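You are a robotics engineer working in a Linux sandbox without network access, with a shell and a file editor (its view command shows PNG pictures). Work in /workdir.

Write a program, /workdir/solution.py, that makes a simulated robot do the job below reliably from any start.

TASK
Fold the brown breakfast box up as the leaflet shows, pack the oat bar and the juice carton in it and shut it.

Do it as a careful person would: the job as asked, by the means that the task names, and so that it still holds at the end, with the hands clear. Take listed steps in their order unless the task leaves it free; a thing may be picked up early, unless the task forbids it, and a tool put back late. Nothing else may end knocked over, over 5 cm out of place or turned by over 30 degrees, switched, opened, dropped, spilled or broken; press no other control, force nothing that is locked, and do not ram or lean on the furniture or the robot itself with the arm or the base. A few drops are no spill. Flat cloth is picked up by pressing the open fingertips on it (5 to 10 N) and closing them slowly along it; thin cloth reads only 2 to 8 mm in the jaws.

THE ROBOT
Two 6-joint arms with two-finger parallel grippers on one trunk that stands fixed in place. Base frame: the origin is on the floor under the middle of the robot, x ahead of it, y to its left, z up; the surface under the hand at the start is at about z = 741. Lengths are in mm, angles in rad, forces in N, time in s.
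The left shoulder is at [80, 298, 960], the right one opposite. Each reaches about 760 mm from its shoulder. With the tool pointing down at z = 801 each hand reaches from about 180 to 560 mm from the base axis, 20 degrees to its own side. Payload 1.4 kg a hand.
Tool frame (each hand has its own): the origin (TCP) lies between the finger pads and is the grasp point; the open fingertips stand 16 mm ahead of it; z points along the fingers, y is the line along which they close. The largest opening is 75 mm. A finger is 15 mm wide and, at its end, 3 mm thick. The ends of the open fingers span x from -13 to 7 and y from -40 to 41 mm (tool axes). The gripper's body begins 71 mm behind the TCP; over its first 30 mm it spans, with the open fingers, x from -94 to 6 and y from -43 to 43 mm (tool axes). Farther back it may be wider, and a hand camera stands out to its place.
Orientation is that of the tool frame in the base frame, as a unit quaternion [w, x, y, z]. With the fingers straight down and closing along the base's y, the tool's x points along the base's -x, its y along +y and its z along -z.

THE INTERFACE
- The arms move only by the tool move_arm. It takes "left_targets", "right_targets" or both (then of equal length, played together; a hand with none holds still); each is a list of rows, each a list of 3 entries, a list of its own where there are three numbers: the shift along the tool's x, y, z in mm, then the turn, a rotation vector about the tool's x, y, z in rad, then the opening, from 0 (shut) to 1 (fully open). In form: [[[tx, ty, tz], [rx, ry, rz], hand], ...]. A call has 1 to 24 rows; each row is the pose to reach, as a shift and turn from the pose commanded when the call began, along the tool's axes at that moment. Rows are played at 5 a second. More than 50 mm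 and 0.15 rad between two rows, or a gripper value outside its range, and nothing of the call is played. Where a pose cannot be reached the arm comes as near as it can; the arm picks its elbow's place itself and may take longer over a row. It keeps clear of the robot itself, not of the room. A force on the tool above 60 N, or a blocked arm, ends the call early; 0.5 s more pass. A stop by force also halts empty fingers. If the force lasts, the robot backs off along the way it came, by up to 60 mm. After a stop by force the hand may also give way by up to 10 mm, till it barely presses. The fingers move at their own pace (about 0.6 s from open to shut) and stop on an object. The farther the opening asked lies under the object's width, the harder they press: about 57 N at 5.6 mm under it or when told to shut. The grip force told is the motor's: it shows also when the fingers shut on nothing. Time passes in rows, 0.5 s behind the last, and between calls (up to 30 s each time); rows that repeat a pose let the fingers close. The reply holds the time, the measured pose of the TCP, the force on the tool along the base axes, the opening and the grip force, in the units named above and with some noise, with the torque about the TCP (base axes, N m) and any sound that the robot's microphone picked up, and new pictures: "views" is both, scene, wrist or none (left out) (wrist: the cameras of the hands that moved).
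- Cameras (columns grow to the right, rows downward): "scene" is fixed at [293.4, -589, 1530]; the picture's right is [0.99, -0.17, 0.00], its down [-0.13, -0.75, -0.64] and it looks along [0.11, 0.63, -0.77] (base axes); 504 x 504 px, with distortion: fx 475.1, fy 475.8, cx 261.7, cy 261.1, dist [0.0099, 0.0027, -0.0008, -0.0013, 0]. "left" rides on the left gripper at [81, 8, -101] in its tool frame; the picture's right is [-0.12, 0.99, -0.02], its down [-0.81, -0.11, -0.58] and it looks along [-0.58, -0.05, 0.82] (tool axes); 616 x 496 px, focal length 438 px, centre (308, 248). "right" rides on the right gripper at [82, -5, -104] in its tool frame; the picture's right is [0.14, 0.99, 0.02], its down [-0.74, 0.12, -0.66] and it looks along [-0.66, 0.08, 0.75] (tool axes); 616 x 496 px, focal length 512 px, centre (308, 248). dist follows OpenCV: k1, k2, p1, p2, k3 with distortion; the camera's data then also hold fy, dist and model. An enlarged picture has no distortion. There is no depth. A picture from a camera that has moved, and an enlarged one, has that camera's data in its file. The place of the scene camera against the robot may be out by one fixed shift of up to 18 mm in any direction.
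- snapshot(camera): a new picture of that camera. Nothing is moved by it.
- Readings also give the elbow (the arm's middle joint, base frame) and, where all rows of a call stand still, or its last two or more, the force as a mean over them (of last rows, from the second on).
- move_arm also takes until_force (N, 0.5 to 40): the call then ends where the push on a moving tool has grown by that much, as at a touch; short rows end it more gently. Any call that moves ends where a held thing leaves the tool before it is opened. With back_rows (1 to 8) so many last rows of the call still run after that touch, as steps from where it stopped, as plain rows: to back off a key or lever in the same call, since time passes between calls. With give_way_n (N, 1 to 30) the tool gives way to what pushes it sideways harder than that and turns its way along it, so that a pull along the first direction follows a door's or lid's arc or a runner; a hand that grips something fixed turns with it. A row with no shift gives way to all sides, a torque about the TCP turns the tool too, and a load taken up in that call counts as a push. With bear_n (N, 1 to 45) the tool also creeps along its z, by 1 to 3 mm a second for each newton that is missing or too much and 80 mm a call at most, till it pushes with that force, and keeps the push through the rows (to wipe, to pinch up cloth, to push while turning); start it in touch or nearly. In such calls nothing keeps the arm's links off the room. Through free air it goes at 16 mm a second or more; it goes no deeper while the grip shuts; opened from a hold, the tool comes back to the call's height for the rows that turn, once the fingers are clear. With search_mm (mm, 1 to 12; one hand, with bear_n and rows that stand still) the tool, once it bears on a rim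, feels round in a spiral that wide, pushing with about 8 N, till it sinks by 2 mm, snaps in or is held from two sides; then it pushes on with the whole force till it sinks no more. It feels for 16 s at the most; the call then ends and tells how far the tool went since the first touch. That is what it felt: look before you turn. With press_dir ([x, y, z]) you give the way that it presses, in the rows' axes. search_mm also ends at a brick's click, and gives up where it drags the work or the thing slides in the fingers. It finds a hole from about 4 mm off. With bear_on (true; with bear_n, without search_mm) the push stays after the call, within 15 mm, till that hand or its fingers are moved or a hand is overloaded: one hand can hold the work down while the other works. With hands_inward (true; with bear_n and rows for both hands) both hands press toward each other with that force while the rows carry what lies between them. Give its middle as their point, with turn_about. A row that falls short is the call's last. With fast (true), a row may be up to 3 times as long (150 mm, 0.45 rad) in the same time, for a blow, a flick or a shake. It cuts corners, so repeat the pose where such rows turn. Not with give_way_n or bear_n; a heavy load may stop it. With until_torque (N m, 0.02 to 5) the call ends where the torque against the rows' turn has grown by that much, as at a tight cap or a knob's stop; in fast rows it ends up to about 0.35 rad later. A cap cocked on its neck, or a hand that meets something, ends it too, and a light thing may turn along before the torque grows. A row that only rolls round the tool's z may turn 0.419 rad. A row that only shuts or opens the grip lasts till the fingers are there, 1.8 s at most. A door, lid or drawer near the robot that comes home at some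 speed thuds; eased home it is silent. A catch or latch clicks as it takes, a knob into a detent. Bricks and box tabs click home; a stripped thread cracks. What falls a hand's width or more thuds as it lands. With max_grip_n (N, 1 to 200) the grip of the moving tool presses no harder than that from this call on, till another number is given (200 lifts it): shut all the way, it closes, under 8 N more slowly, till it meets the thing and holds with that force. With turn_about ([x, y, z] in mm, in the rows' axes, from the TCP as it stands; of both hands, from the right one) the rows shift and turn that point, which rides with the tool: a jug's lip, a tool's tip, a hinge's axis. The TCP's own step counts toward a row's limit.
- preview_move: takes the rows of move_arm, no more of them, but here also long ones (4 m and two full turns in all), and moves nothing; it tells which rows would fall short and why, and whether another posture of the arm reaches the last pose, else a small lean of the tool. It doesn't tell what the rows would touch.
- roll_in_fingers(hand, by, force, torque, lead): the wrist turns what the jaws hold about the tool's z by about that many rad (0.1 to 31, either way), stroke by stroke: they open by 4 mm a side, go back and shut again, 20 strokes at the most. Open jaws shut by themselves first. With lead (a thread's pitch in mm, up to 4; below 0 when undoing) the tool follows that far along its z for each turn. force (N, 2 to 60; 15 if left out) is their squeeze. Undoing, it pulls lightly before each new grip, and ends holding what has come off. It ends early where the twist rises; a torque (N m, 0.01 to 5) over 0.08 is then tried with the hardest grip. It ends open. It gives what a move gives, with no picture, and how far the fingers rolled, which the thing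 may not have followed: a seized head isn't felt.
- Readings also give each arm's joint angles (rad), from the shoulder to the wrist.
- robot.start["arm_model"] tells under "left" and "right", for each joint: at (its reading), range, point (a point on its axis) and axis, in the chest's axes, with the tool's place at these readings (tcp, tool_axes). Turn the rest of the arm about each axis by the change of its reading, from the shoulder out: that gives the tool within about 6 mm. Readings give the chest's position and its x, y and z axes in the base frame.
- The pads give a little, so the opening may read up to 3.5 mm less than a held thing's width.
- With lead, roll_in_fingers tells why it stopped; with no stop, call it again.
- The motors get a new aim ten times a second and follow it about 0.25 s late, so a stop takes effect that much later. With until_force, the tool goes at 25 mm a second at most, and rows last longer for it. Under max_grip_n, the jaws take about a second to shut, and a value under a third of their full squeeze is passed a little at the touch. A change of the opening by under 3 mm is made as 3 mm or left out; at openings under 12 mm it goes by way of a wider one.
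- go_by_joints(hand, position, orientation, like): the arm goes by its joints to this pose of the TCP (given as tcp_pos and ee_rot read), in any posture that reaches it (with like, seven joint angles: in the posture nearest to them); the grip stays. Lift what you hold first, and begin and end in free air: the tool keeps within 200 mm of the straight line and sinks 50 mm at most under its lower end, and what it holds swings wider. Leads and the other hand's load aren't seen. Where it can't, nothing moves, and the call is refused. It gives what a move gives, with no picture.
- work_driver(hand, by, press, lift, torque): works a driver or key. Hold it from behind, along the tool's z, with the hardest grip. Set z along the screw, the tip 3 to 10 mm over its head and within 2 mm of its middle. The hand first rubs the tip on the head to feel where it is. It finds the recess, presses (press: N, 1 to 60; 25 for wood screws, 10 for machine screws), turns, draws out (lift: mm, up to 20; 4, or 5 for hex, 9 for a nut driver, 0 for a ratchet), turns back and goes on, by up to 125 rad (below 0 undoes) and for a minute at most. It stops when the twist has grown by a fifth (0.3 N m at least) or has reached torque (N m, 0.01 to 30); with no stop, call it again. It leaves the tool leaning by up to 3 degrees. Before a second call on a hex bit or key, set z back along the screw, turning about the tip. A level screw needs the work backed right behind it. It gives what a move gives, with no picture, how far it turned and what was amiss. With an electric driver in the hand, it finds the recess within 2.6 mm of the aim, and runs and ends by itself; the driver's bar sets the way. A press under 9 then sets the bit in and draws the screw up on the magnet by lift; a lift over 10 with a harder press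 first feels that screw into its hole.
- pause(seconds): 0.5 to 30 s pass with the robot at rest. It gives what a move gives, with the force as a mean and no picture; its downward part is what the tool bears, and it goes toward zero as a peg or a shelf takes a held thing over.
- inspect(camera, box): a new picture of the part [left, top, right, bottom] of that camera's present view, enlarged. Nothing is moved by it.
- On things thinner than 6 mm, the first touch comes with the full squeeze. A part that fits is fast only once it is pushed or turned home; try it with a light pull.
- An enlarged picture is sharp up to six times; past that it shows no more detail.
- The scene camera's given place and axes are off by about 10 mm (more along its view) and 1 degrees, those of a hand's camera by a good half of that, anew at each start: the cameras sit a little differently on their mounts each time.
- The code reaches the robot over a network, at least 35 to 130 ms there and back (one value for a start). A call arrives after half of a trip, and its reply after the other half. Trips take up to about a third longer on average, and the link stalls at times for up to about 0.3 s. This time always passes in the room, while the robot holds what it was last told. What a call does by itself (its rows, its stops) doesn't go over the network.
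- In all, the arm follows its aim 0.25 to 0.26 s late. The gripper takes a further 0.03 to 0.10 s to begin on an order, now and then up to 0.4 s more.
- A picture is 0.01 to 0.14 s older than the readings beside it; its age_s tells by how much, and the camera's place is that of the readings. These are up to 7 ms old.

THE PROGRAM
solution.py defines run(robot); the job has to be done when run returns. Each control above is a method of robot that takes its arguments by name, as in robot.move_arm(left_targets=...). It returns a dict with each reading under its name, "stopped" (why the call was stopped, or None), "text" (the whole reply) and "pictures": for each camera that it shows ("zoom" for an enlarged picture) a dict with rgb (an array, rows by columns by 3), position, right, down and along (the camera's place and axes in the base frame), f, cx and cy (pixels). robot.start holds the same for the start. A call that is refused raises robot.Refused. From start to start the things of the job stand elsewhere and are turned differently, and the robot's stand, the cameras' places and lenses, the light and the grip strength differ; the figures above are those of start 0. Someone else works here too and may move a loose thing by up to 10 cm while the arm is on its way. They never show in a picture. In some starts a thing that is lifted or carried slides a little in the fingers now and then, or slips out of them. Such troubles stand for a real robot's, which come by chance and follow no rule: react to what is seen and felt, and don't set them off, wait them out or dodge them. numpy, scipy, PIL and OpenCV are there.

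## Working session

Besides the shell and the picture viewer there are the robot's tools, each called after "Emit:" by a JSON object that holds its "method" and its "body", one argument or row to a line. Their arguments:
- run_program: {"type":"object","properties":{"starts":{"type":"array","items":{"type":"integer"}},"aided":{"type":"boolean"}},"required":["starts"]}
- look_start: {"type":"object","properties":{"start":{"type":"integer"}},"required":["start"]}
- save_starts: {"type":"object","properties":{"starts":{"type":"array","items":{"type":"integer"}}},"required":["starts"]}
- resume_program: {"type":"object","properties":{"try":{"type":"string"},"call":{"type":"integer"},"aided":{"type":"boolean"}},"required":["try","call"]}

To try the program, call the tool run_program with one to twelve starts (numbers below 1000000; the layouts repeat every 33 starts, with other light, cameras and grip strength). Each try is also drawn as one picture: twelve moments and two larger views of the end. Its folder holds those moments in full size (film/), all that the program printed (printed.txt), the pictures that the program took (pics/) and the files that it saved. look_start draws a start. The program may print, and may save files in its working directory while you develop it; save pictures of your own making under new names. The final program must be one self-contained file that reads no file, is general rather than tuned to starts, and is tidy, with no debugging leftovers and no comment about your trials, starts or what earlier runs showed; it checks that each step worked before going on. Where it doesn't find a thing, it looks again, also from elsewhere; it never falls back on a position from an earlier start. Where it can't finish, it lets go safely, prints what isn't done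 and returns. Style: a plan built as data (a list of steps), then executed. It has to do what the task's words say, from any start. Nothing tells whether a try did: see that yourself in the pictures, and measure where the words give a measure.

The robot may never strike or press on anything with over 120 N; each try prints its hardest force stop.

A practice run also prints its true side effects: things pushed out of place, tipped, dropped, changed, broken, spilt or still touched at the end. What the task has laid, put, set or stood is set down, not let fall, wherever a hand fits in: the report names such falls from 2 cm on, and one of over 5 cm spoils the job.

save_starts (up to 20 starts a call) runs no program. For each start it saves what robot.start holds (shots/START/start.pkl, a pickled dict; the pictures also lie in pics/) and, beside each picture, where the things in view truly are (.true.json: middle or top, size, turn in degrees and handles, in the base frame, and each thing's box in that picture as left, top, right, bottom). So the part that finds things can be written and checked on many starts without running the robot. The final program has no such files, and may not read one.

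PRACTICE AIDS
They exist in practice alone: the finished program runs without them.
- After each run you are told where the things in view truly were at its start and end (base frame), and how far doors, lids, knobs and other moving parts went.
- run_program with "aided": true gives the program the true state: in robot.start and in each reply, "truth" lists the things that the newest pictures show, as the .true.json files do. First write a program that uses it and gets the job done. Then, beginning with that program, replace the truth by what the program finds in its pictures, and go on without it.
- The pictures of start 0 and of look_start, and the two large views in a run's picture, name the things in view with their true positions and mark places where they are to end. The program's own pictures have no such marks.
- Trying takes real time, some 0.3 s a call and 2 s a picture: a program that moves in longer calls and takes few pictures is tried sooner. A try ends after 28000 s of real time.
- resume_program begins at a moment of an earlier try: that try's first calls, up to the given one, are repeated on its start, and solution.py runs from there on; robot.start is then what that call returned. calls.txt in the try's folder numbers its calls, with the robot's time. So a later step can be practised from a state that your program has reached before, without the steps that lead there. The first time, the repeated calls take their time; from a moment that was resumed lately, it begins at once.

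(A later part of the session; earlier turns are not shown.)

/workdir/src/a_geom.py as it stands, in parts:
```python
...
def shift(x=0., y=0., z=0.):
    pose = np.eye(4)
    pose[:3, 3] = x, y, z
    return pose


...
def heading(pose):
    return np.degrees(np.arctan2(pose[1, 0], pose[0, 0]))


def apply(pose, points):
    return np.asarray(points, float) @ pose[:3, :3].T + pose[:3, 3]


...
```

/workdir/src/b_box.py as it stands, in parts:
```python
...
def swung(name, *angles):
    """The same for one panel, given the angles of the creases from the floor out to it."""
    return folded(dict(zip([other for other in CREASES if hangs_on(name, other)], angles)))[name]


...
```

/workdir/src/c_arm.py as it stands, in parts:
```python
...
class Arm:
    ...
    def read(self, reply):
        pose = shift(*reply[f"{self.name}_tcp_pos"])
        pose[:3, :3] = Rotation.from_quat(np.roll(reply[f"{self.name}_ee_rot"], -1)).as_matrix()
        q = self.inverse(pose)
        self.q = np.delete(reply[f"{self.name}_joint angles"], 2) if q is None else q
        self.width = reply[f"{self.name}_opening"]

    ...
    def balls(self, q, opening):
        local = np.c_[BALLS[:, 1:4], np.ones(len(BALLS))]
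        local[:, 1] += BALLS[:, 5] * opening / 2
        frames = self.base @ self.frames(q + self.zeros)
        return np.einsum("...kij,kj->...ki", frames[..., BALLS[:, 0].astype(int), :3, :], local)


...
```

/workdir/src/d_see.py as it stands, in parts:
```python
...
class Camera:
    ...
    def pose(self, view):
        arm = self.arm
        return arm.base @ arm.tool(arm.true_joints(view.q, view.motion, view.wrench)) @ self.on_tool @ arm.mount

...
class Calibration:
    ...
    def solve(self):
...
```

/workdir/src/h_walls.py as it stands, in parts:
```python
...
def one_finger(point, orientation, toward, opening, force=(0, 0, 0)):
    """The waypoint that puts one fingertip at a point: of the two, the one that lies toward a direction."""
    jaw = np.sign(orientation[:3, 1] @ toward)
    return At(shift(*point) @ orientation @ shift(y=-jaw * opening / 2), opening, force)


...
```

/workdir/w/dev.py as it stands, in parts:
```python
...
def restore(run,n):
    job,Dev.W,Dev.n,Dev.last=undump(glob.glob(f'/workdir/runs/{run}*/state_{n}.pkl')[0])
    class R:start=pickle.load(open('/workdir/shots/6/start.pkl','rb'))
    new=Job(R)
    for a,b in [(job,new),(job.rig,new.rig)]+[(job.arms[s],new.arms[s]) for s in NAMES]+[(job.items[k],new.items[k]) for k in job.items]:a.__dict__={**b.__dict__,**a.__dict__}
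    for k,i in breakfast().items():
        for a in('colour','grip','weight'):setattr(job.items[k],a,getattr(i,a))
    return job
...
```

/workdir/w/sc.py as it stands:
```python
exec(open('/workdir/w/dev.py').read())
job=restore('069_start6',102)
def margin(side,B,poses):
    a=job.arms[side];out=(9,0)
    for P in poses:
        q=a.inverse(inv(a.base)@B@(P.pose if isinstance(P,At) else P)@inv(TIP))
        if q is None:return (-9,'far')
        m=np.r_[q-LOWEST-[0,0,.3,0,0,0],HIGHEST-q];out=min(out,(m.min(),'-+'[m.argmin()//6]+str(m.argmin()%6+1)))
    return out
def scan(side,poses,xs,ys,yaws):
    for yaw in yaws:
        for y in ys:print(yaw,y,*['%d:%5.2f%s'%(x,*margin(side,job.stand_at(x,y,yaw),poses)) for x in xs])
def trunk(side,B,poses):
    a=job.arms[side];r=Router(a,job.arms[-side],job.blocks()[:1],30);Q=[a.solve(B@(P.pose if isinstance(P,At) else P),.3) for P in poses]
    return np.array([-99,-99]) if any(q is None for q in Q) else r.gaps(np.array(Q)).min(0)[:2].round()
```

Emit:
{"method": "run_program", "body": {
  "starts": [0,2,3,4,5,7],
  "aided": true
}}

```text
start 0: the program ran to its end; ended at 431 s after 179 calls; force stops 0; side effects: none; picture: runs/098_start0/film.png
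truly, at the start (base frame, mm): brown breakfast box middle [417.0, 68.0, 742.0], turned -146.0 degrees; oat bar middle [366.0, -306.0, 750.0], turned 132.0 degrees; brown breakfast box inside top [420.0, 65.0, 744.0], turned -146.0 degrees; juice carton middle [366.0, 344.0, 756.0], turned 84.0 degrees; brown breakfast box right back ear middle [361.0, -90.0, 742.0], turned to 0.0 degrees (shut 90.0, open 0.0); brown breakfast box right outer wall middle [299.0, -11.0, 742.0], turned to 0.0 degrees (shut 90.0, open 0.0); brown breakfast box right wall top middle [267.0, -32.0, 742.0], turned to 0.0 degrees (shut 90.0, open 0.0); brown breakfast box right inner wall middle [236.0, -53.0, 742.0], turned to 0.0 degrees (shut 90.0, open 0.0); brown breakfast box front wall middle [361.0, 152.0, 742.0], turned to 0.0 degrees (shut 90.0, open 0.0); brown breakfast box left front ear middle [474.0, 226.0, 742.0], turned to -0.0 degrees (shut 90.0, open 0.0); brown breakfast box right lid wing middle [427.0, -168.0, 742.0], turned to 0.0 degrees (shut 90.0, open 0.0); brown breakfast box back wall middle [474.0, -16.0, 742.0], turned to -0.0 degrees (shut 90.0, open 0.0); brown breakfast box right front ear middle [250.0, 76.0, 742.0], turned to -0.0 degrees (shut 90.0, open 0.0); brown breakfast box left outer wall middle [536.0, 148.0, 742.0], turned to 0.0 degrees (shut 90.0, open 0.0); brown breakfast box lid middle [529.0, -99.0, 742.0], turned to 0.0 degrees (shut 90.0, open 0.0); brown breakfast box left wall top middle [568.0, 169.0, 742.0], turned to 0.0 degrees (shut 90.0, open 0.0)
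truly, at the end (base frame, mm): brown breakfast box middle [340.0, 9.0, 742.0], turned -91.0 degrees; oat bar middle [583.0, -344.0, 750.0], turned 176.0 degrees; brown breakfast box inside top [344.0, 9.0, 744.0], turned -91.0 degrees; juice carton middle [586.0, 327.0, 756.0], turned 93.0 degrees; brown breakfast box right inner wall middle [335.0, -209.0, 742.0], turned to 0.0 degrees (shut 90.0, open 0.0); brown breakfast box left inner wall middle [344.0, 227.0, 742.0], turned to 0.0 degrees (shut 90.0, open 0.0); brown breakfast box right wall top middle [336.0, -172.0, 742.0], turned to -0.0 degrees (shut 90.0, open 0.0); brown breakfast box left wall top middle [344.0, 190.0, 742.0], turned to -0.0 degrees (shut 90.0, open 0.0); brown breakfast box right outer wall middle [336.0, -134.0, 742.0], turned to -0.0 degrees (shut 90.0, open 0.0); brown breakfast box left outer wall middle [343.0, 152.0, 742.0], turned to 0.0 degrees (shut 90.0, open 0.0); brown breakfast box right front ear middle [237.0, -123.0, 742.0], turned to 0.0 degrees (shut 90.0, open 0.0); brown breakfast box left front ear middle [243.0, 146.0, 742.0], turned to 0.0 degrees (shut 90.0, open 0.0); brown breakfast box left back ear middle [442.0, 142.0, 742.0], turned to 0.0 degrees (shut 90.0, open 0.0); brown breakfast box right back ear middle [436.0, -128.0, 742.0], turned to 0.0 degrees (shut 90.0, open 0.0); brown breakfast box left lid wing middle [544.0, 128.0, 742.0], turned to 0.0 degrees (shut 90.0, open 0.0); brown breakfast box right lid wing middle [538.0, -118.0, 742.0], turned to 0.0 degrees (shut 90.0, open 0.0)
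truly, parts that move: brown breakfast box right back ear turns from 90 (shut) to 0 (open) degrees: 0 at the start, 0 to 0 on the way, 0 at the end; brown breakfast box right outer wall turns from 90 (shut) to 0 (open) degrees: 0 at the start, 0 to 0 on the way, -0 at the end; brown breakfast box right wall top turns from 90 (shut) to 0 (open) degrees: 0 at the start, 0 to 0 on the way, -0 at the end; brown breakfast box right inner wall turns from 90 (shut) to 0 (open) degrees: 0 at the start, 0 to 0 on the way, 0 at the end; brown breakfast box front wall turns from 90 (shut) to 0 (open) degrees: 0 at the start, 0 to 0 on the way, 0 at the end; brown breakfast box left front ear turns from 90 (shut) to 0 (open) degrees: -0 at the start, -0 to -0 on the way, 0 at the end; brown breakfast box right lid wing turns from 90 (shut) to 0 (open) degrees: 0 at the start, 0 to 0 on the way, 0 at the end; brown breakfast box back wall turns from 90 (shut) to 0 (open) degrees: -0 at the start, -0 to -0 on the way, -0 at the end
Could not square the blank (attempt 1): the blank does not slide into place.
TROUBLE 179 could not square the blank ['carry_out:45']

start 2: the program ran to its end; ended at 817 s after 325 calls; force stops 0; side effects: togo right side is still touched; togo right inner is still touched; togo left side is still touched; togo left roll is still touched; togo left inner is still touched; picture: runs/098_start2/film.png
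truly, at the start (base frame, mm): brown breakfast box middle [425.0, 88.0, 751.0], turned -68.0 degrees; oat bar middle [495.0, 384.0, 758.0], turned -23.0 degrees; brown breakfast box inside top [429.0, 89.0, 752.0], turned -68.0 degrees; juice carton middle [586.0, -228.0, 763.0], turned -35.0 degrees; brown breakfast box left inner wall middle [345.0, 290.0, 751.0], turned to 0.0 degrees (shut 90.0, open 0.0); brown breakfast box left wall top middle [359.0, 256.0, 751.0], turned to 0.0 degrees (shut 90.0, open 0.0); brown breakfast box left outer wall middle [373.0, 221.0, 751.0], turned to 0.0 degrees (shut 90.0, open 0.0); brown breakfast box left front ear middle [283.0, 176.0, 751.0], turned to -0.0 degrees (shut 90.0, open 0.0); brown breakfast box left back ear middle [468.0, 250.0, 751.0], turned to 0.0 degrees (shut 90.0, open 0.0); brown breakfast box right front ear middle [382.0, -75.0, 751.0], turned to -0.0 degrees (shut 90.0, open 0.0)
truly, at the end (base frame, mm): brown breakfast box middle [438.0, -11.0, 751.0], turned -93.0 degrees; oat bar middle [589.0, 335.0, 758.0], turned 3.0 degrees; brown breakfast box inside top [442.0, -12.0, 752.0], turned -93.0 degrees; juice carton middle [587.0, -339.0, 763.0], turned -94.0 degrees; brown breakfast box right inner wall middle [433.0, -113.0, 786.0], turned to 95.2 degrees (shut 90.0, open 0.0); brown breakfast box right outer wall middle [433.0, -119.0, 785.0], turned to 90.4 degrees (shut 90.0, open 0.0); brown breakfast box right front ear middle [396.0, -114.0, 785.0], turned to 90.0 degrees (shut 90.0, open 0.0); brown breakfast box left inner wall middle [443.0, 83.0, 858.0], turned to 9.7 degrees (shut 90.0, open 0.0); brown breakfast box right wall top middle [433.0, -116.0, 820.0], turned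 to 85.2 degrees (shut 90.0, open 0.0); brown breakfast box left wall top middle [444.0, 96.0, 823.0], turned to 11.4 degrees (shut 90.0, open 0.0); brown breakfast box right back ear middle [471.0, -118.0, 785.0], turned to 90.0 degrees (shut 90.0, open 0.0); brown breakfast box left outer wall middle [444.0, 97.0, 785.0], turned to 90.4 degrees (shut 90.0, open 0.0); brown breakfast box left back ear middle [481.0, 91.0, 785.0], turned to 90.0 degrees (shut 90.0, open 0.0); brown breakfast box left lid wing middle [517.0, 108.0, 886.0], turned to 0.0 degrees (shut 90.0, open 0.0); brown breakfast box left front ear middle [406.0, 95.0, 785.0], turned to 90.0 degrees (shut 90.0, open 0.0); brown breakfast box lid middle [510.0, -15.0, 884.0], turned to -0.1 degrees (shut 90.0, open 0.0)
truly, parts that move: brown breakfast box left inner wall turns from 90 (shut) to 0 (open) degrees: 0 at the start, 0 to 9.7 on the way, 9.7 at the end; brown breakfast box left wall top turns from 90 (shut) to 0 (open) degrees: 0 at the start, 0 to 11.4 on the way, 11.4 at the end; brown breakfast box left outer wall turns from 90 (shut) to 0 (open) degrees: 0 at the start, -1 to 90.4 on the way, 90.4 at the end; brown breakfast box left front ear turns from 90 (shut) to 0 (open) degrees: -0 at the start, -74.4 to 144.1 on the way, 90 at the end; brown breakfast box left back ear turns from 90 (shut) to 0 (open) degrees: 0 at the start, -1.7 to 139.5 on the way, 90 at the end; brown breakfast box right front ear turns from 90 (shut) to 0 (open) degrees: -0 at the start, -74.4 to 141.4 on the way, 90 at the end; brown breakfast box left lid wing turns from 90 (shut) to 0 (open) degrees: 0 at the start, 0 to 0 on the way, 0 at the end; brown breakfast box front wall turns from 90 (shut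) to 0 (open) degrees: 0 at the start, -0.9 to 161.4 on the way, 88.3 at the end
Could not roll the left side wall over its ears (attempt 1): the inner wall does not roll in.
TROUBLE 325 could not roll the left side wall over its ears ['carry_out:45']

start 3: the program ran to its end; ended at 1134 s after 470 calls; force stops 0; side effects: togo lid is still touched; picture: runs/098_start3/film.png
truly, at the start (base frame, mm): brown breakfast box middle [419.0, 154.0, 743.0], turned -139.0 degrees; oat bar middle [500.0, 467.0, 750.0], turned 9.0 degrees; brown breakfast box inside top [421.0, 151.0, 744.0], turned -139.0 degrees; juice carton middle [577.0, -194.0, 758.0], turned -145.0 degrees; brown breakfast box left front ear middle [455.0, 318.0, 743.0], turned to -0.0 degrees (shut 90.0, open 0.0); brown breakfast box front wall middle [353.0, 230.0, 743.0], turned to 0.0 degrees (shut 90.0, open 0.0); brown breakfast box right lid wing middle [458.0, -79.0, 743.0], turned to 0.0 degrees (shut 90.0, open 0.0); brown breakfast box right front ear middle [251.0, 140.0, 743.0], turned to -0.0 degrees (shut 90.0, open 0.0); brown breakfast box right back ear middle [382.0, -10.0, 743.0], turned to 0.0 degrees (shut 90.0, open 0.0)
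truly, at the end (base frame, mm): brown breakfast box middle [451.0, 10.0, 743.0], turned -90.0 degrees; oat bar middle [495.0, 46.0, 753.0], turned -91.0 degrees; brown breakfast box inside top [455.0, 10.0, 744.0], turned -90.0 degrees; juice carton middle [419.0, -40.0, 761.0], turned -1.0 degrees; brown breakfast box back wall middle [517.0, 10.0, 778.0], turned to 91.1 degrees (shut 90.0, open 0.0); brown breakfast box tuck flap middle [403.0, 10.0, 912.0], turned to 50.1 degrees (shut 90.0, open 0.0); brown breakfast box lid middle [475.0, 10.0, 862.0], turned to 38.5 degrees (shut 90.0, open 0.0); brown breakfast box right inner wall middle [452.0, -91.0, 778.0], turned to 90.3 degrees (shut 90.0, open 0.0); brown breakfast box left inner wall middle [451.0, 111.0, 778.0], turned to 88.8 degrees (shut 90.0, open 0.0); brown breakfast box right wall top middle [452.0, -95.0, 812.0], turned to 89.2 degrees (shut 90.0, open 0.0); brown breakfast box right lid wing middle [455.0, -88.0, 846.0], turned to 87.6 degrees (shut 90.0, open 0.0); brown breakfast box left wall top middle [451.0, 115.0, 812.0], turned to 90.6 degrees (shut 90.0, open 0.0); brown breakfast box left lid wing middle [454.0, 108.0, 846.0], turned to 87.5 degrees (shut 90.0, open 0.0); brown breakfast box right outer wall middle [452.0, -99.0, 778.0], turned to 89.6 degrees (shut 90.0, open 0.0); brown breakfast box left outer wall middle [451.0, 119.0, 778.0], turned to 89.6 degrees (shut 90.0, open 0.0); brown breakfast box front wall middle [385.0, 10.0, 777.0], turned to 89.6 degrees (shut 90.0, open 0.0)
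truly, parts that move: brown breakfast box left front ear turns from 90 (shut) to 0 (open) degrees: -0 at the start, -40.7 to 145.7 on the way, 89.6 at the end; brown breakfast box front wall turns from 90 (shut) to 0 (open) degrees: 0 at the start, -2.1 to 152.3 on the way, 89.6 at the end; brown breakfast box right lid wing turns from 90 (shut) to 0 (open) degrees: 0 at the start, -0.3 to 91 on the way, 87.6 at the end; brown breakfast box right front ear turns from 90 (shut) to 0 (open) degrees: -0 at the start, -41 to 141.2 on the way, 89.6 at the end; brown breakfast box right back ear turns from 90 (shut) to 0 (open) degrees: 0 at the start, 0 to 145.7 on the way, 89.6 at the end; brown breakfast box left outer wall turns from 90 (shut) to 0 (open) degrees: 0 at the start, -0.7 to 90.3 on the way, 89.6 at the end; brown breakfast box left wall top turns from 90 (shut) to 0 (open) degrees: 0 at the start, 0 to 99.7 on the way, 90.6 at the end; brown breakfast box left inner wall turns from 90 (shut) to 0 (open) degrees: 0 at the start, 0 to 102 on the way, 88.8 at the end
Could not tuck the flap in (attempt 1): a pose was out of reach.
TROUBLE 470 could not tuck the flap in ['carry_out:45']

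start 4: the program ran to its end; ended at 1181 s after 495 calls; force stops 0; side effects: none; picture: runs/098_start4/film.png
truly, at the start (base frame, mm): brown breakfast box middle [322.0, -91.0, 738.0], turned -95.0 degrees; oat bar middle [503.0, 266.0, 745.0], turned 84.0 degrees; brown breakfast box inside top [326.0, -91.0, 739.0], turned -95.0 degrees; juice carton middle [341.0, -416.0, 752.0], turned -1.0 degrees; brown breakfast box right outer wall middle [311.0, -234.0, 738.0], turned to 0.0 degrees (shut 90.0, open 0.0); brown breakfast box right wall top middle [308.0, -271.0, 738.0], turned to 0.0 degrees (shut 90.0, open 0.0); brown breakfast box right back ear middle [411.0, -234.0, 738.0], turned to 0.0 degrees (shut 90.0, open 0.0); brown breakfast box right inner wall middle [305.0, -309.0, 738.0], turned to 0.0 degrees (shut 90.0, open 0.0); brown breakfast box right front ear middle [212.0, -218.0, 738.0], turned to -0.0 degrees (shut 90.0, open 0.0); brown breakfast box back wall middle [423.0, -99.0, 738.0], turned to -0.0 degrees (shut 90.0, open 0.0); brown breakfast box front wall middle [221.0, -83.0, 738.0], turned to 0.0 degrees (shut 90.0, open 0.0); brown breakfast box right lid wing middle [513.0, -230.0, 738.0], turned to 0.0 degrees (shut 90.0, open 0.0); brown breakfast box lid middle [522.0, -107.0, 738.0], turned to -0.0 degrees (shut 90.0, open 0.0); brown breakfast box left outer wall middle [333.0, 51.0, 738.0], turned to 0.0 degrees (shut 90.0, open 0.0); brown breakfast box left back ear middle [432.0, 36.0, 738.0], turned to 0.0 degrees (shut 90.0, open 0.0); brown breakfast box left front ear middle [233.0, 51.0, 738.0], turned to -0.0 degrees (shut 90.0, open 0.0)
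truly, at the end (base frame, mm): brown breakfast box middle [443.0, 5.0, 738.0], turned -88.0 degrees; juice carton middle [424.0, -44.0, 755.0], turned -178.0 degrees; brown breakfast box right lid wing middle [442.0, -93.0, 820.0], turned to 88.4 degrees (shut 90.0, open 0.0); brown breakfast box left lid wing middle [435.0, 102.0, 820.0], turned to 88.4 degrees (shut 90.0, open 0.0); brown breakfast box right wall top middle [447.0, -101.0, 807.0], turned to 89.1 degrees (shut 90.0, open 0.0); brown breakfast box left wall top middle [439.0, 110.0, 807.0], turned to 94.5 degrees (shut 90.0, open 0.0); brown breakfast box tuck flap middle [369.0, 2.0, 866.0], turned to 51.0 degrees (shut 90.0, open 0.0); brown breakfast box lid middle [453.0, 5.0, 841.0], turned to 56.7 degrees (shut 90.0, open 0.0); brown breakfast box right outer wall middle [447.0, -104.0, 773.0], turned to 89.6 degrees (shut 90.0, open 0.0); brown breakfast box left outer wall middle [439.0, 113.0, 773.0], turned to 89.6 degrees (shut 90.0, open 0.0); brown breakfast box left inner wall middle [439.0, 106.0, 772.0], turned to 84.9 degrees (shut 90.0, open 0.0); brown breakfast box front wall middle [376.0, 2.0, 772.0], turned to 89.5 degrees (shut 90.0, open 0.0); brown breakfast box back wall middle [509.0, 7.0, 773.0], turned to 91.1 degrees (shut 90.0, open 0.0); leaflet middle [784.0, 5.0, 869.0], turned -90.0 degrees
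truly, parts that move: brown breakfast box right outer wall turns from 90 (shut) to 0 (open) degrees: 0 at the start, -2.2 to 90.4 on the way, 89.6 at the end; brown breakfast box right wall top turns from 90 (shut) to 0 (open) degrees: 0 at the start, 0 to 93 on the way, 89.1 at the end; brown breakfast box right back ear turns from 90 (shut) to 0 (open) degrees: 0 at the start, 0 to 145.8 on the way, 89.6 at the end; brown breakfast box right inner wall turns from 90 (shut) to 0 (open) degrees: 0 at the start, 0 to 106.1 on the way, 90.3 at the end; brown breakfast box right front ear turns from 90 (shut) to 0 (open) degrees: -0 at the start, -76.3 to 140.5 on the way, 89.6 at the end; brown breakfast box back wall turns from 90 (shut) to 0 (open) degrees: -0 at the start, -0 to 95.2 on the way, 91.1 at the end; brown breakfast box front wall turns from 90 (shut) to 0 (open) degrees: 0 at the start, -0.8 to 161.9 on the way, 89.5 at the end; brown breakfast box right lid wing turns from 90 (shut) to 0 (open) degrees: 0 at the start, 0 to 97.7 on the way, 88.4 at the end
Could not fold the wings into the box (attempt 1): the wings are not between the side walls.
TROUBLE 495 could not fold the wings into the box ['carry_out:45']

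start 5: the program ran to its end; ended at 296 s after 126 calls; force stops 0; side effects: none; picture: runs/098_start5/film.png
truly, at the start (base frame, mm): brown breakfast box middle [298.0, 51.0, 751.0], turned -116.0 degrees; oat bar middle [338.0, 349.0, 758.0], turned 143.0 degrees; brown breakfast box inside top [302.0, 49.0, 752.0], turned -116.0 degrees; juice carton middle [374.0, -335.0, 764.0], turned 155.0 degrees; brown breakfast box left outer wall middle [360.0, 179.0, 751.0], turned to 0.0 degrees (shut 90.0, open 0.0); brown breakfast box right back ear middle [329.0, -114.0, 751.0], turned to 0.0 degrees (shut 90.0, open 0.0); brown breakfast box left wall top middle [377.0, 213.0, 751.0], turned to 0.0 degrees (shut 90.0, open 0.0); brown breakfast box left inner wall middle [393.0, 247.0, 751.0], turned to 0.0 degrees (shut 90.0, open 0.0); brown breakfast box right outer wall middle [236.0, -78.0, 751.0], turned to 0.0 degrees (shut 90.0, open 0.0); brown breakfast box right wall top middle [219.0, -112.0, 751.0], turned to 0.0 degrees (shut 90.0, open 0.0); brown breakfast box left front ear middle [267.0, 216.0, 751.0], turned to -0.0 degrees (shut 90.0, open 0.0); brown breakfast box left back ear middle [447.0, 129.0, 751.0], turned to 0.0 degrees (shut 90.0, open 0.0); brown breakfast box right inner wall middle [203.0, -146.0, 751.0], turned to 0.0 degrees (shut 90.0, open 0.0); brown breakfast box right lid wing middle [426.0, -148.0, 751.0], turned to 0.0 degrees (shut 90.0, open 0.0); brown breakfast box back wall middle [389.0, 7.0, 751.0], turned to -0.0 degrees (shut 90.0, open 0.0); brown breakfast box front wall middle [207.0, 94.0, 751.0], turned to 0.0 degrees (shut 90.0, open 0.0)
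truly, at the end (base frame, mm): brown breakfast box middle [298.0, 51.0, 751.0], turned -116.0 degrees; oat bar middle [590.0, 330.0, 758.0], turned -177.0 degrees; brown breakfast box inside top [302.0, 49.0, 752.0], turned -116.0 degrees; juice carton middle [585.0, -339.0, 764.0], turned -94.0 degrees; brown breakfast box right back ear middle [329.0, -114.0, 751.0], turned to 0.0 degrees (shut 90.0, open 0.0); brown breakfast box back wall middle [389.0, 7.0, 751.0], turned to -0.0 degrees (shut 90.0, open 0.0); brown breakfast box left outer wall middle [360.0, 179.0, 751.0], turned to 0.0 degrees (shut 90.0, open 0.0); brown breakfast box right lid wing middle [426.0, -148.0, 751.0], turned to 0.0 degrees (shut 90.0, open 0.0); brown breakfast box right outer wall middle [236.0, -78.0, 751.0], turned to 0.0 degrees (shut 90.0, open 0.0); brown breakfast box lid middle [479.0, -37.0, 751.0], turned to 0.0 degrees (shut 90.0, open 0.0); brown breakfast box left wall top middle [377.0, 213.0, 751.0], turned to 0.0 degrees (shut 90.0, open 0.0); brown breakfast box left front ear middle [267.0, 216.0, 751.0], turned to -0.0 degrees (shut 90.0, open 0.0); brown breakfast box right wall top middle [219.0, -112.0, 751.0], turned to 0.0 degrees (shut 90.0, open 0.0); brown breakfast box left back ear middle [447.0, 129.0, 751.0], turned to 0.0 degrees (shut 90.0, open 0.0); brown breakfast box left inner wall middle [393.0, 247.0, 751.0], turned to 0.0 degrees (shut 90.0, open 0.0); brown breakfast box front wall middle [207.0, 94.0, 751.0], turned to 0.0 degrees (shut 90.0, open 0.0)
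truly, parts that move: brown breakfast box left outer wall turns from 90 (shut) to 0 (open) degrees: 0 at the start, 0 to 0 on the way, 0 at the end; brown breakfast box right back ear turns from 90 (shut) to 0 (open) degrees: 0 at the start, 0 to 0 on the way, 0 at the end; brown breakfast box left wall top turns from 90 (shut) to 0 (open) degrees: 0 at the start, 0 to 0 on the way, 0 at the end; brown breakfast box left inner wall turns from 90 (shut) to 0 (open) degrees: 0 at the start, 0 to 0 on the way, 0 at the end; brown breakfast box right outer wall turns from 90 (shut) to 0 (open) degrees: 0 at the start, 0 to 0 on the way, 0 at the end; brown breakfast box right wall top turns from 90 (shut) to 0 (open) degrees: 0 at the start, 0 to 0 on the way, 0 at the end; brown breakfast box left front ear turns from 90 (shut) to 0 (open) degrees: -0 at the start, -0 to -0 on the way, -0 at the end; brown breakfast box left back ear turns from 90 (shut) to 0 (open) degrees: 0 at the start, 0 to 0 on the way, 0 at the end
Could not square the blank (attempt 1): a pose was out of reach.
TROUBLE 126 could not square the blank ['carry_out:45']

start 7: the program ran to its end; ended at 821 s after 333 calls; force stops 1, the hardest at 110 N; side effects: togo right side is still touched; togo right inner is still touched; togo left inner is still touched; togo left roll is still touched; picture: runs/098_start7/film.png
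truly, at the start (base frame, mm): brown breakfast box middle [358.0, 55.0, 732.0], turned -47.0 degrees; oat bar middle [328.0, 465.0, 740.0], turned 43.0 degrees; brown breakfast box inside top [361.0, 58.0, 734.0], turned -47.0 degrees; brown breakfast box front wall middle [284.0, -13.0, 732.0], turned to 0.0 degrees (shut 90.0, open 0.0); brown breakfast box right front ear middle [376.0, -112.0, 732.0], turned to -0.0 degrees (shut 90.0, open 0.0); brown breakfast box right outer wall middle [455.0, -50.0, 732.0], turned to 0.0 degrees (shut 90.0, open 0.0); brown breakfast box right wall top middle [481.0, -78.0, 732.0], turned to 0.0 degrees (shut 90.0, open 0.0); brown breakfast box right inner wall middle [506.0, -105.0, 732.0], turned to 0.0 degrees (shut 90.0, open 0.0); brown breakfast box left front ear middle [194.0, 87.0, 732.0], turned to -0.0 degrees (shut 90.0, open 0.0); brown breakfast box back wall middle [433.0, 124.0, 732.0], turned to -0.0 degrees (shut 90.0, open 0.0); brown breakfast box right back ear middle [523.0, 23.0, 732.0], turned to 0.0 degrees (shut 90.0, open 0.0); brown breakfast box left outer wall middle [261.0, 160.0, 732.0], turned to 0.0 degrees (shut 90.0, open 0.0); brown breakfast box left wall top middle [236.0, 188.0, 732.0], turned to 0.0 degrees (shut 90.0, open 0.0); brown breakfast box left back ear middle [340.0, 222.0, 732.0], turned to 0.0 degrees (shut 90.0, open 0.0); brown breakfast box left inner wall middle [211.0, 216.0, 732.0], turned to 0.0 degrees (shut 90.0, open 0.0); brown breakfast box left lid wing middle [423.0, 282.0, 732.0], turned to 0.0 degrees (shut 90.0, open 0.0)
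truly, at the end (base frame, mm): brown breakfast box middle [424.0, -6.0, 732.0], turned -92.0 degrees; oat bar middle [577.0, 329.0, 740.0], turned 4.0 degrees; brown breakfast box inside top [428.0, -6.0, 734.0], turned -92.0 degrees; juice carton middle [574.0, -338.0, 746.0], turned 86.0 degrees; brown breakfast box left outer wall middle [428.0, 103.0, 767.0], turned to 89.2 degrees (shut 90.0, open 0.0); brown breakfast box right front ear middle [383.0, -110.0, 767.0], turned to 90.0 degrees (shut 90.0, open 0.0); brown breakfast box right outer wall middle [421.0, -114.0, 767.0], turned to 90.3 degrees (shut 90.0, open 0.0); brown breakfast box right inner wall middle [421.0, -107.0, 767.0], turned to 86.7 degrees (shut 90.0, open 0.0); brown breakfast box right wall top middle [421.0, -110.0, 801.0], turned to 93.7 degrees (shut 90.0, open 0.0); brown breakfast box left back ear middle [466.0, 98.0, 767.0], turned to 89.5 degrees (shut 90.0, open 0.0); brown breakfast box left front ear middle [390.0, 100.0, 767.0], turned to 89.5 degrees (shut 90.0, open 0.0); brown breakfast box right back ear middle [459.0, -112.0, 767.0], turned to 90.0 degrees (shut 90.0, open 0.0); brown breakfast box front wall middle [357.0, -4.0, 767.0], turned to 88.2 degrees (shut 90.0, open 0.0); brown breakfast box back wall middle [492.0, -8.0, 767.0], turned to 87.4 degrees (shut 90.0, open 0.0); brown breakfast box left lid wing middle [501.0, 115.0, 867.0], turned to 0.5 degrees (shut 90.0, open 0.0); brown breakfast box right lid wing middle [493.0, -131.0, 867.0], turned to 0.0 degrees (shut 90.0, open 0.0)
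truly, parts that move: brown breakfast box front wall turns from 90 (shut) to 0 (open) degrees: 0 at the start, -1 to 161.9 on the way, 88.2 at the end; brown breakfast box right front ear turns from 90 (shut) to 0 (open) degrees: -0 at the start, -76.3 to 140.3 on the way, 90 at the end; brown breakfast box right outer wall turns from 90 (shut) to 0 (open) degrees: 0 at the start, -1.6 to 90.4 on the way, 90.3 at the end; brown breakfast box right wall top turns from 90 (shut) to 0 (open) degrees: 0 at the start, 0 to 93.7 on the way, 93.7 at the end; brown breakfast box right inner wall turns from 90 (shut) to 0 (open) degrees: 0 at the start, 0 to 110.3 on the way, 86.7 at the end; brown breakfast box left front ear turns from 90 (shut) to 0 (open) degrees: -0 at the start, -76.3 to 145.2 on the way, 89.5 at the end; brown breakfast box back wall turns from 90 (shut) to 0 (open) degrees: -0 at the start, -0 to 95.9 on the way, 87.4 at the end; brown breakfast box right back ear turns from 90 (shut) to 0 (open) degrees: 0 at the start, 0 to 143.7 on the way, 90 at the end
Could not roll the left side wall over its ears (attempt 1): stopped in row 2 (left hand): the force on the tool passed its limit at 110 N (the readings are from after the stop); the commanded pose is now the measured one.
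TROUBLE 333 could not roll the left side wall over its ears ['carry_out:45']
```

```bash
cd /workdir; w/tl 5
```

```text
098_start0 83:1 102:2 122:3 
165 r [333 -205 773] e[2.7 1.5 0.5] f[-0.2 -0.1 0.6] w0.0 | l [324 225 773] e[1.2 -1.1 0.9] f[-0.2 0.2 0.4] w0.0
 # 169 0.97/435 moved [-3.6 1.4 0. ] 3.6 ERR [0.5 -0. 0. ] 0.1
172 r [310 -207 773] e[2.4 2.5 0.1] f[-0.2 -0.4 0.2] w0.0 | l [337 222 773] e[2.1 -1.3 1.3] f[-0.2 0.2 -0.4] w0.0
 # 176 0.98/397 moved [4.2 -13. 0. ] -0.4 ERR [0.2 -0.1 0. ] 0.0
179 r [332 -202 773] e[2.7 1.9 0.4] f[-0.2 -0.2 0.1] w0.0 | l [337 228 773] e[3. 1.2 0.3] f[-0.6 -0.4 0.8] w0.0
RETRY 179 the blank does not slide into place ['square_blank:204']
098_start2 298:13 308:14 318:15 
321 l [-232 0 10] e[4.6 2.3 2.7] f[3. -1. -9.3] w0.0
322 r [98 -10 34] e[1.5 -0.6 1. ] f[0.2 -1.4 -3.4] w8.5 | l [-225 0 30] e[1.5 2.2 -1.6] f[3.2 -2. -8.8] w0.0
323 l [-100 15 117] e[-4.1 -2. 13.2] f[15.9 11.1 -15.7] w0.0
324 l [-83 15 52] e[1.9 13.1 34.4] f[16.1 19.5 -33.4] w57.7
325 l [-92 15 32] e[5.6 14.7 43.8] f[3.3 4.4 -11.4] w37.4
RETRY 325 the inner wall does not roll in ['roll_side_wall:71']
098_start3 423:20 434:21 466:22 
 flap=50.1 lw=87.5 lid=38.3 rw=87.6 box at [0.8 2.7 0. ] -2.0
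 # 466 0.87/1376 moved [0.2 2.6 -1. ] -1.8 ERR [-0.5 -0.3 -1. ] 0.2 bw=91 lid=39(38) flap=50(50) rw=87(88) lw=139(88)
== 466: 22 tuck the flap in
468 l [10 82 50] e[-1.2 1.5 0.7] f[0.3 0. 0.1] w0.0
 !! 470 ['right hand out of reach, approached as far as the arm can: row 2 (row 2: the arm would meet the other arm; short by 7.0 mm and 0.0 rad)']
RETRY 470 a pose was out of reach ['tuck_flap:140', 'press:125', 'together:51']
098_start4 430:19 451:20 463:21 
483 r [35 -57 142] e[-2.5 -0.9 0.2] f[0.8 0. -2.2] w0.0
 flap=54.5 lw=88.4 lid=56.7 rw=88.4 box at [2.6 -3.6 0. ] 1.3
486 r [35 -29 205] e[-2. 1.5 1.4] f[0.5 -0.3 0.1] w0.0
 flap=51.0 lw=88.4 lid=56.7 rw=88.4 box at [2.6 -3.6 0. ] 1.3
 # 495 0.88/1026 moved [3.1 -4.1 -0.7] 1.3 ERR [0.4 -0.3 -0.7] 0.2 bw=91 lid=57(57) rw=96(88) lw=62(88)
RETRY 495 the wings are not between the side walls ['fold_wings:76']
098_start5 80:1 100:2 120:3 
115 r [574 -334 808] e[1.1 0.4 -0.2] f[-0.3 -0. 0.5] w74.8
 i 119 juice carton 0.5 [583.6 -335.5] -4 [80.7 46.9 31. ] ERR [0.3 -0. 1. ] -0 true size [48.0, 82.0, 29.0]
== 120: 3 square the blank
 # 124 0.92/459 moved [-0.1 -0.8 0. ] 0.1 ERR [-0.1 -0.8 0. ] 0.1
 !! 126 ['left hand out of reach, approached as far as the arm can: row 13 (row 13: the arm would meet the other arm; short by 30.0 mm and 0.087 rad)']
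RETRY 126 a pose was out of reach ['square_blank:201', 'fly:36', 'travel:334']
098_start7 292:13 302:14 312:15 
329 l [-104 24 21] e[7.2 1.4 14.8] f[0.5 5.9 -23.4] w16.2
330 l [-104 24 21] e[4.6 0.8 13.8] f[0.5 4.7 -25.8] w15.1
331 l [-104 24 21] e[4.8 0.7 13.7] f[0.5 5.2 -26.6] w15.7
332 l [-104 24 21] e[4.7 0.5 13.6] f[0.5 5.3 -26.6] w14.0
 !! 333 ['stops so far: 1, the hardest at 110 N', 'stopped in row 2 (left hand): the force on the tool passed its limit at 110 N (the readings are from after 
RETRY 333 stopped in row 2 (left hand): the force on the tool passed its limit at 110 N (the readings are from after the stop); the commanded pose is now the measured one
```

```bash
cd /workdir && RUN=098_start0 w/lg '3 square' | grep '#'; RUN=098_start2 w/lg '13 fold'; RUN=098_start7 w/lg '14 fold'
```

```text
 # 126 0.94/440 moved [0.2 -0.3 0. ] 0.1 ERR [0.2 -0.3 0. ] 0.1
 # 134 0.96/430 moved [21. -12.1 0. ] 15.3 ERR [0.7 -0.4 0. ] 0.3
 # 141 0.98/429 moved [9.6 -9.9 0. ] 8.4 ERR [0.3 -0.3 0. ] 0.0
 # 148 0.97/422 moved [-6.9 4. 0. ] -6.0 ERR [0.1 -0.4 0. ] 0.2
 # 155 0.97/420 moved [0.4 -3.6 0. ] 5.5 ERR [0.3 0. 0. ] 0.1
 # 162 0.97/421 moved [0.7 -5.1 0. ] -3.1 ERR [0.2 -0.2 0. ] 0.1
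 # 169 0.97/435 moved [-3.6 1.4 0. ] 3.6 ERR [0.5 -0. 0. ] 0.1
 # 176 0.98/397 moved [4.2 -13. 0. ] -0.4 ERR [0.2 -0.1 0. ] 0.0
098_start2
== 298: 13 fold the left back ear in
301 l [-139 97 20] e[6.5 -1.4 9.9] f[0.3 -1. -6.2] w0.0
302 l [-73 42 22] e[3.4 -3. 18.6] f[14.8 15.1 -24.2] w0.0
304 l [-177 36 88] e[-4.3 6.3 9.3] f[6.4 -0.6 -8.1] w0.0
 # 308 0.88/703 moved [2.8 2.5 0.2] -0.9 ERR [-0.3 0.9 0.1] 0.6 lbe=86(83)
== 308: 14 fold the left front ear in
311 l [-116 -121 20] e[0.8 -3.8 6. ] f[10.1 7.5 -27.9] w0.0
312 l [-73 -41 22] e[0.7 9.4 19. ] f[6.1 -1. -9.8] w0.0
314 l [-177 -36 87] e[-5.5 5.5 6.6] f[13.2 4.8 -15.7] w0.0
 # 318 0.87/659 moved [3. 1.6 0.2] -0.5 ERR [0.2 0.7 0.2] 0.5 lfe=88(86)
== 318: 15 roll the left side wall over its ears
320 r [103 -10 36] e[3.2 -0.5 1.7] f[-0.8 0.9 -1.5] w8.5 | l [-268 0 10] e[7. -1.1 -5. ] f[1.6 -0.9 -6.6] w0.0
321 l [-232 0 10] e[4.6 2.3 2.7] f[3. -1. -9.3] w0.0
322 r [98 -10 34] e[1.5 -0.6 1. ] f[0.2 -1.4 -3.4] w8.5 | l [-225 0 30] e[1.5 2.2 -1.6] f[3.2 -2. -8.8] w0.0
323 l [-100 15 117] e[-4.1 -2. 13.2] f[15.9 11.1 -15.7] w0.0
324 l [-83 15 52] e[1.9 13.1 34.4] f[16.1 19.5 -33.4] w57.7
325 l [-92 15 32] e[5.6 14.7 43.8] f[3.3 4.4 -11.4] w37.4
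RETRY 325 the inner wall does not roll in ['roll_side_wall:71']
TROUBLE 325 could not roll the left side wall over its ears ['carry_out:45']
098_start7
== 302: 14 fold the left front ear in
305 l [-113 -122 20] e[-4.1 -8.6 -4.1] f[-0. 0.6 1.5] w0.0
306 l [-73 -41 22] e[-2. 5.4 0.7] f[0.7 -0.7 -0.1] w0.0
308 l [-177 -36 87] e[0.2 3.7 2. ] f[-0.5 -1.1 -0.1] w0.0
 # 312 0.86/637 moved [0.3 0.2 0.5] -0.1 ERR [-0.3 -0.4 1.1] 0.0 t1 lfe=88(86)
== 312: 15 roll the left side wall over its ears
314 r [109 -12 34] e[2.1 -0.4 0. ] f[-0.3 -0.1 0.1] w8.7 | l [-268 0 10] e[1.4 -10. -5.5] f[0.3 1.6 0.9] w0.0
315 l [-232 0 10] e[0.6 -4.8 -1.2] f[0.7 1.1 -0.1] w0.0
316 r [104 -12 34] e[1.2 -1.2 0.5] f[-0.2 -0.3 -5. ] w8.7 | l [-225 0 30] e[-1.6 -1.2 -4.1] f[0.3 0.1 1.1] w0.0
317 l [-100 15 117] e[1.6 -1.5 0.7] f[1.4 0.5 -0.5] w0.0
318 l [-83 15 52] e[0.4 1.6 0.9] f[0.9 -0.6 -2.9] w57.4
319 l [-92 15 32] e[1.8 2.5 7.3] f[1.7 1.6 -5.1] w36.1
320 l [-103 15 27] e[4.6 4.1 12. ] f[-0.2 0.6 -1.3] w17.9
321 l [-104 24 21] e[8.1 0.1 16.8] f[0.5 5.4 -14.3] w17.9
322 l [-104 24 21] e[7.6 -0. 14.6] f[0.3 4.7 -19.2] w17.6
323 l [-104 24 21] e[7.4 -0.3 14.2] f[0.3 4.7 -19.2] w17.6
324 l [-104 24 21] e[7.2 -0.1 13.6] f[0.3 4.7 -19.2] w17.1
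325 l [-104 24 21] e[7.3 0.3 14. ] f[0.3 4.7 -19.5] w17.1
326 l [-104 24 21] e[7.3 1.7 15. ] f[0.3 4.1 -20.7] w16.5
327 l [-104 24 21] e[7. 1.8 14.9] f[0.3 4.2 -20.8] w16.8
328 l [-104 24 21] e[7.5 1.2 14.8] f[0.4 5.3 -22.4] w16.0
329 l [-104 24 21] e[7.2 1.4 14.8] f[0.5 5.9 -23.4] w16.2
330 l [-104 24 21] e[4.6 0.8 13.8] f[0.5 4.7 -25.8] w15.1
331 l [-104 24 21] e[4.8 0.7 13.7] f[0.5 5.2 -26.6] w15.7
332 l [-104 24 21] e[4.7 0.5 13.6] f[0.5 5.3 -26.6] w14.0
 !! 333 ['stops so far: 1, the hardest at 110 N', 'stopped in row 2 (left hand): the force on the tool passed its limit at 110 N (the readings are from after 
RETRY 333 stopped in row 2 (left hand): the force on the tool passed its limit at 110 N (the readings are from after the stop); the commanded pose is now the measured one
TROUBLE 333 could not roll the left side wall over its ears ['carry_out:45']
```

```bash
cd /workdir && RUN=098_start2 w/lg '11 roll' '13 fold'; grep '!!' runs/098_start2/log.txt; sed -n '270,300p' runs/098_start2/calls.txt | cut -c1-200
```

```text
098_start2
== 263: 11 roll the right side wall over its ears
265 l [-93 71 60] e[-3. 1.3 0.2] f[0.6 0. 0.4] w2.2 | r [268 0 10] e[-1.2 -10.9 -6.8] f[-0.5 1.7 0.5] w0.0
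266 r [232 0 10] e[-0.5 -3.1 0.6] f[-0.1 0.7 0.2] w0.0
267 l [-84 71 57] e[-3.1 2.9 -4.3] f[0.3 -0.6 -5.8] w2.2 | r [225 0 30] e[2.2 -1.3 -3.7] f[-0.4 0.1 1. ] w0.0
268 r [100 15 117] e[0.3 -2.3 -1.6] f[-2.3 0.7 -1.3] w0.0
269 r [83 15 52] e[2.1 -0.1 -1.9] f[-0.3 -2.4 -1. ] w57.4
270 r [92 15 32] e[0.8 -0.5 3.9] f[-1.7 1.5 -4. ] w37.4
 !! 271 ['stopped in row 4 (right hand): the held thing left the tool']
272 r [103 15 27] e[0.2 3.6 10.2] f[0.1 -0.4 0.2] w14.4
273 l [-84 68 57] e[-5.7 2.5 -3.4] f[0.5 -2. -2.8] w2.2
274 r [104 24 21] e[-2.4 1.5 4.7] f[0. 1. -9.9] w18.5
 !! 275 ['heard: click, click']
275 r [104 24 21] e[-0.7 -0.8 -2.2] f[0.3 -0.8 -13.5] w8.9
276 r [104 24 21] e[-1.2 -1.7 -2.5] f[0.5 -1.2 -12.5] w13.7
277 r [104 24 110] e[-0.8 2.2 3.7] f[-0.1 0.4 -1. ] w24.1
 # 282 0.93/555 moved [3. 2.9 -0.7] 1.2 ERR [-0.5 0.2 1.1] 0.0 row=90(90)
== 282: 12 take the box by its right wall
284 r [105 -5 35] e[1.5 -5.6 -4.1] f[0. -0. 0.4] w30.7
285 r [105 -5 35] e[-0. -1.9 -2.1] f[0.2 -0.7 0.6] w8.5
286 l [-86 67 57] e[-2.3 5.2 12.6] f[-0.2 -3.3 -3.5] w30.3
287 l [532 157 860] e[7.3 10.4 13.7] f[4.2 -6.2 -7.6] w30.3
290 r [105 -5 35] e[1.1 -1.3 -0.7] f[0. -0.2 0.6] w21.5
293 r [105 -5 35] e[-0.5 1. 2.4] f[-0.5 1.7 -2.3] w8.5
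294 r [105 -5 35] e[-0.6 0.9 2.2] f[-0.7 2.1 -5.2] w8.5
 # 298 0.86/622 moved [0.9 2.9 -0.1] 0.0 ERR [-0. 0.3 -0.1] 0.5
== 298: 13 fold the left back ear in
   !! 271 ['stopped in row 4 (right hand): the held thing left the tool']
   !! 275 ['heard: click, click']
270 670.6 s move_arm
271 672.9 s move_arm
272 673.9 s move_arm
273 675.1 s move_arm
274 677.5 s move_arm
275 680.3 s move_arm
276 682.5 s move_arm
277 685.8 s move_arm
278 686.6 s go_by_joints
279 689.6 s move_arm
280 689.7 s snapshot
281 693.2 s move_arm
282 693.2 s snapshot
283 698.2 s move_arm
284 699.4 s move_arm
285 701.2 s move_arm
286 702.8 s move_arm
287 704.6 s move_arm
288 710.1 s move_arm
289 711.3 s move_arm
290 714.7 s move_arm
291 715.7 s move_arm
292 716.7 s move_arm
293 718.1 s move_arm
294 718.9 s move_arm
295 722.5 s move_arm
296 722.6 s snapshot
297 725.9 s move_arm
298 726.1 s snapshot
299 731.9 s move_arm
300 734.5 s move_arm
```

View /workdir/runs/098_start7/film.png

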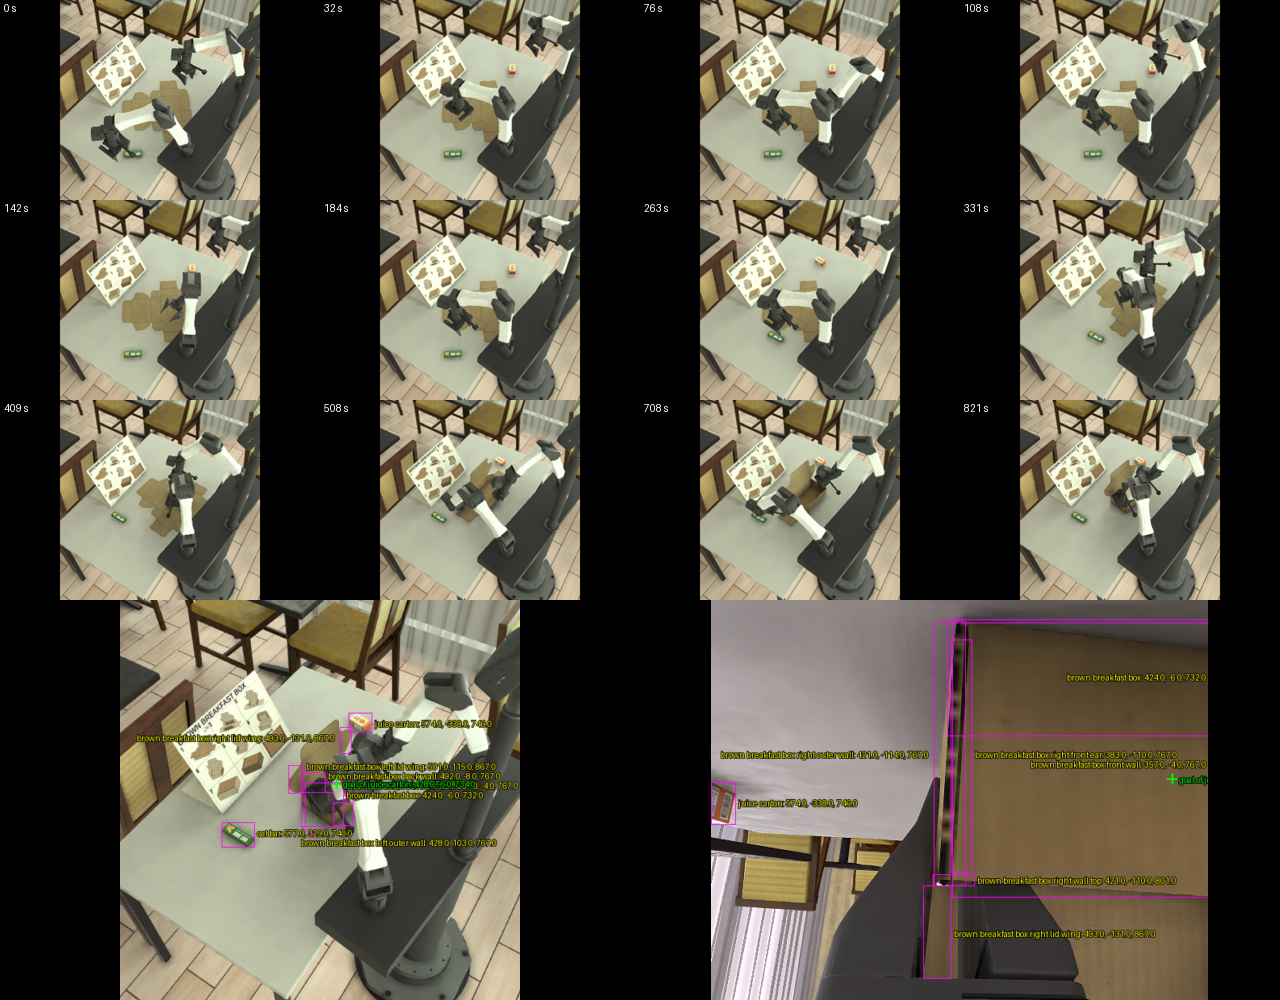

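```bash
cd /workdir && cat > /tmp/a.py <<'E'
exec(open('/workdir/w/sc.py').read())
def og(job,q=None):
    a,b=job.arms[1],job.arms[-1];A,B=a.balls(a.q if q is None else q[1],a.opening),b.balls(b.q if q is None else q[-1],b.opening);r=BALLS[:,4]
    G=norm(A[:,None]-B,axis=-1)-r[:,None]-r;k=np.argsort(G.ravel())[:3];return [(round(G.ravel()[i]),*map(int,np.unravel_index(i,G.shape))) for i in k]
for r,n in(('098_start5',126),('098_start3',470)):
    job=restore(r,n);print(r,og(job),[a.tip()[:3,3] for a in job.arms.values()],job.box.pose[:3,3],heading(job.box.pose))
angles=job.box.angles
def on_flap(lid, flap,x=0,lean=25):
    point = apply(swung("flap", 91, lid, flap), (x, 301, 0))
    return one_finger(point, rx(8) @ aim(0, 0, lean), -Y, np.interp(flap, (90, 120), (FULL, 56))).pose
for x,lean,bx,bl in((0,25,10,52),(0,25,10,60),(0,25,0,60),(10,25,10,60),(0,32,10,60),(10,30,10,64)):
    B=job.box.pose;ql=job.arms[-1].solve(B@shift(bx,82,50)@aim(190,185,bl));print(x,lean,bx,bl,[og(job,{1:job.arms[1].solve(B@on_flap(l,f,x,lean)),-1:ql})[0] for l,f in((33,38),(39,50),(46,118))],'low',(job.arms[-1].balls(ql,0)[:,2]-BALLS[:,4]).min()-job.level)
E
python /tmp/a.py
```

```text
098_start5 [(10, 10, 15), (10, 10, 10), (14, 10, 14)] [array([353.7, -52.5, 781. ]), array([335.5, 145.8, 847.4])] [293.2  53.1 751.6] -115.37079064276445
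098_start3 [(35, 24, 14), (38, 29, 7), (39, 29, 8)] [array([428.6,  11.2, 941.1]), array([538.6,  -0.4, 793.2])] [454.6   9.8 742.5] -90.82694456950476
0 25 10 52 [(18, 24, 14), (19, 24, 14), (12, 26, 14)] low 50.25238813322926
0 25 10 60 [(30, 24, 14), (28, 24, 14), (21, 26, 14)] low 28.150186863162844
0 25 0 60 [(37, 24, 14), (35, 24, 14), (29, 26, 14)] low 28.004863847972615
10 25 10 60 [(36, 24, 14), (35, 24, 14), (29, 26, 14)] low 28.150186863162844
0 32 10 60 [(30, 24, 14), (28, 24, 14), (25, 26, 14)] low 28.150186863162844
10 30 10 64 [(45, 24, 14), (42, 24, 14), (39, 26, 14)] low 17.167838675607413
```

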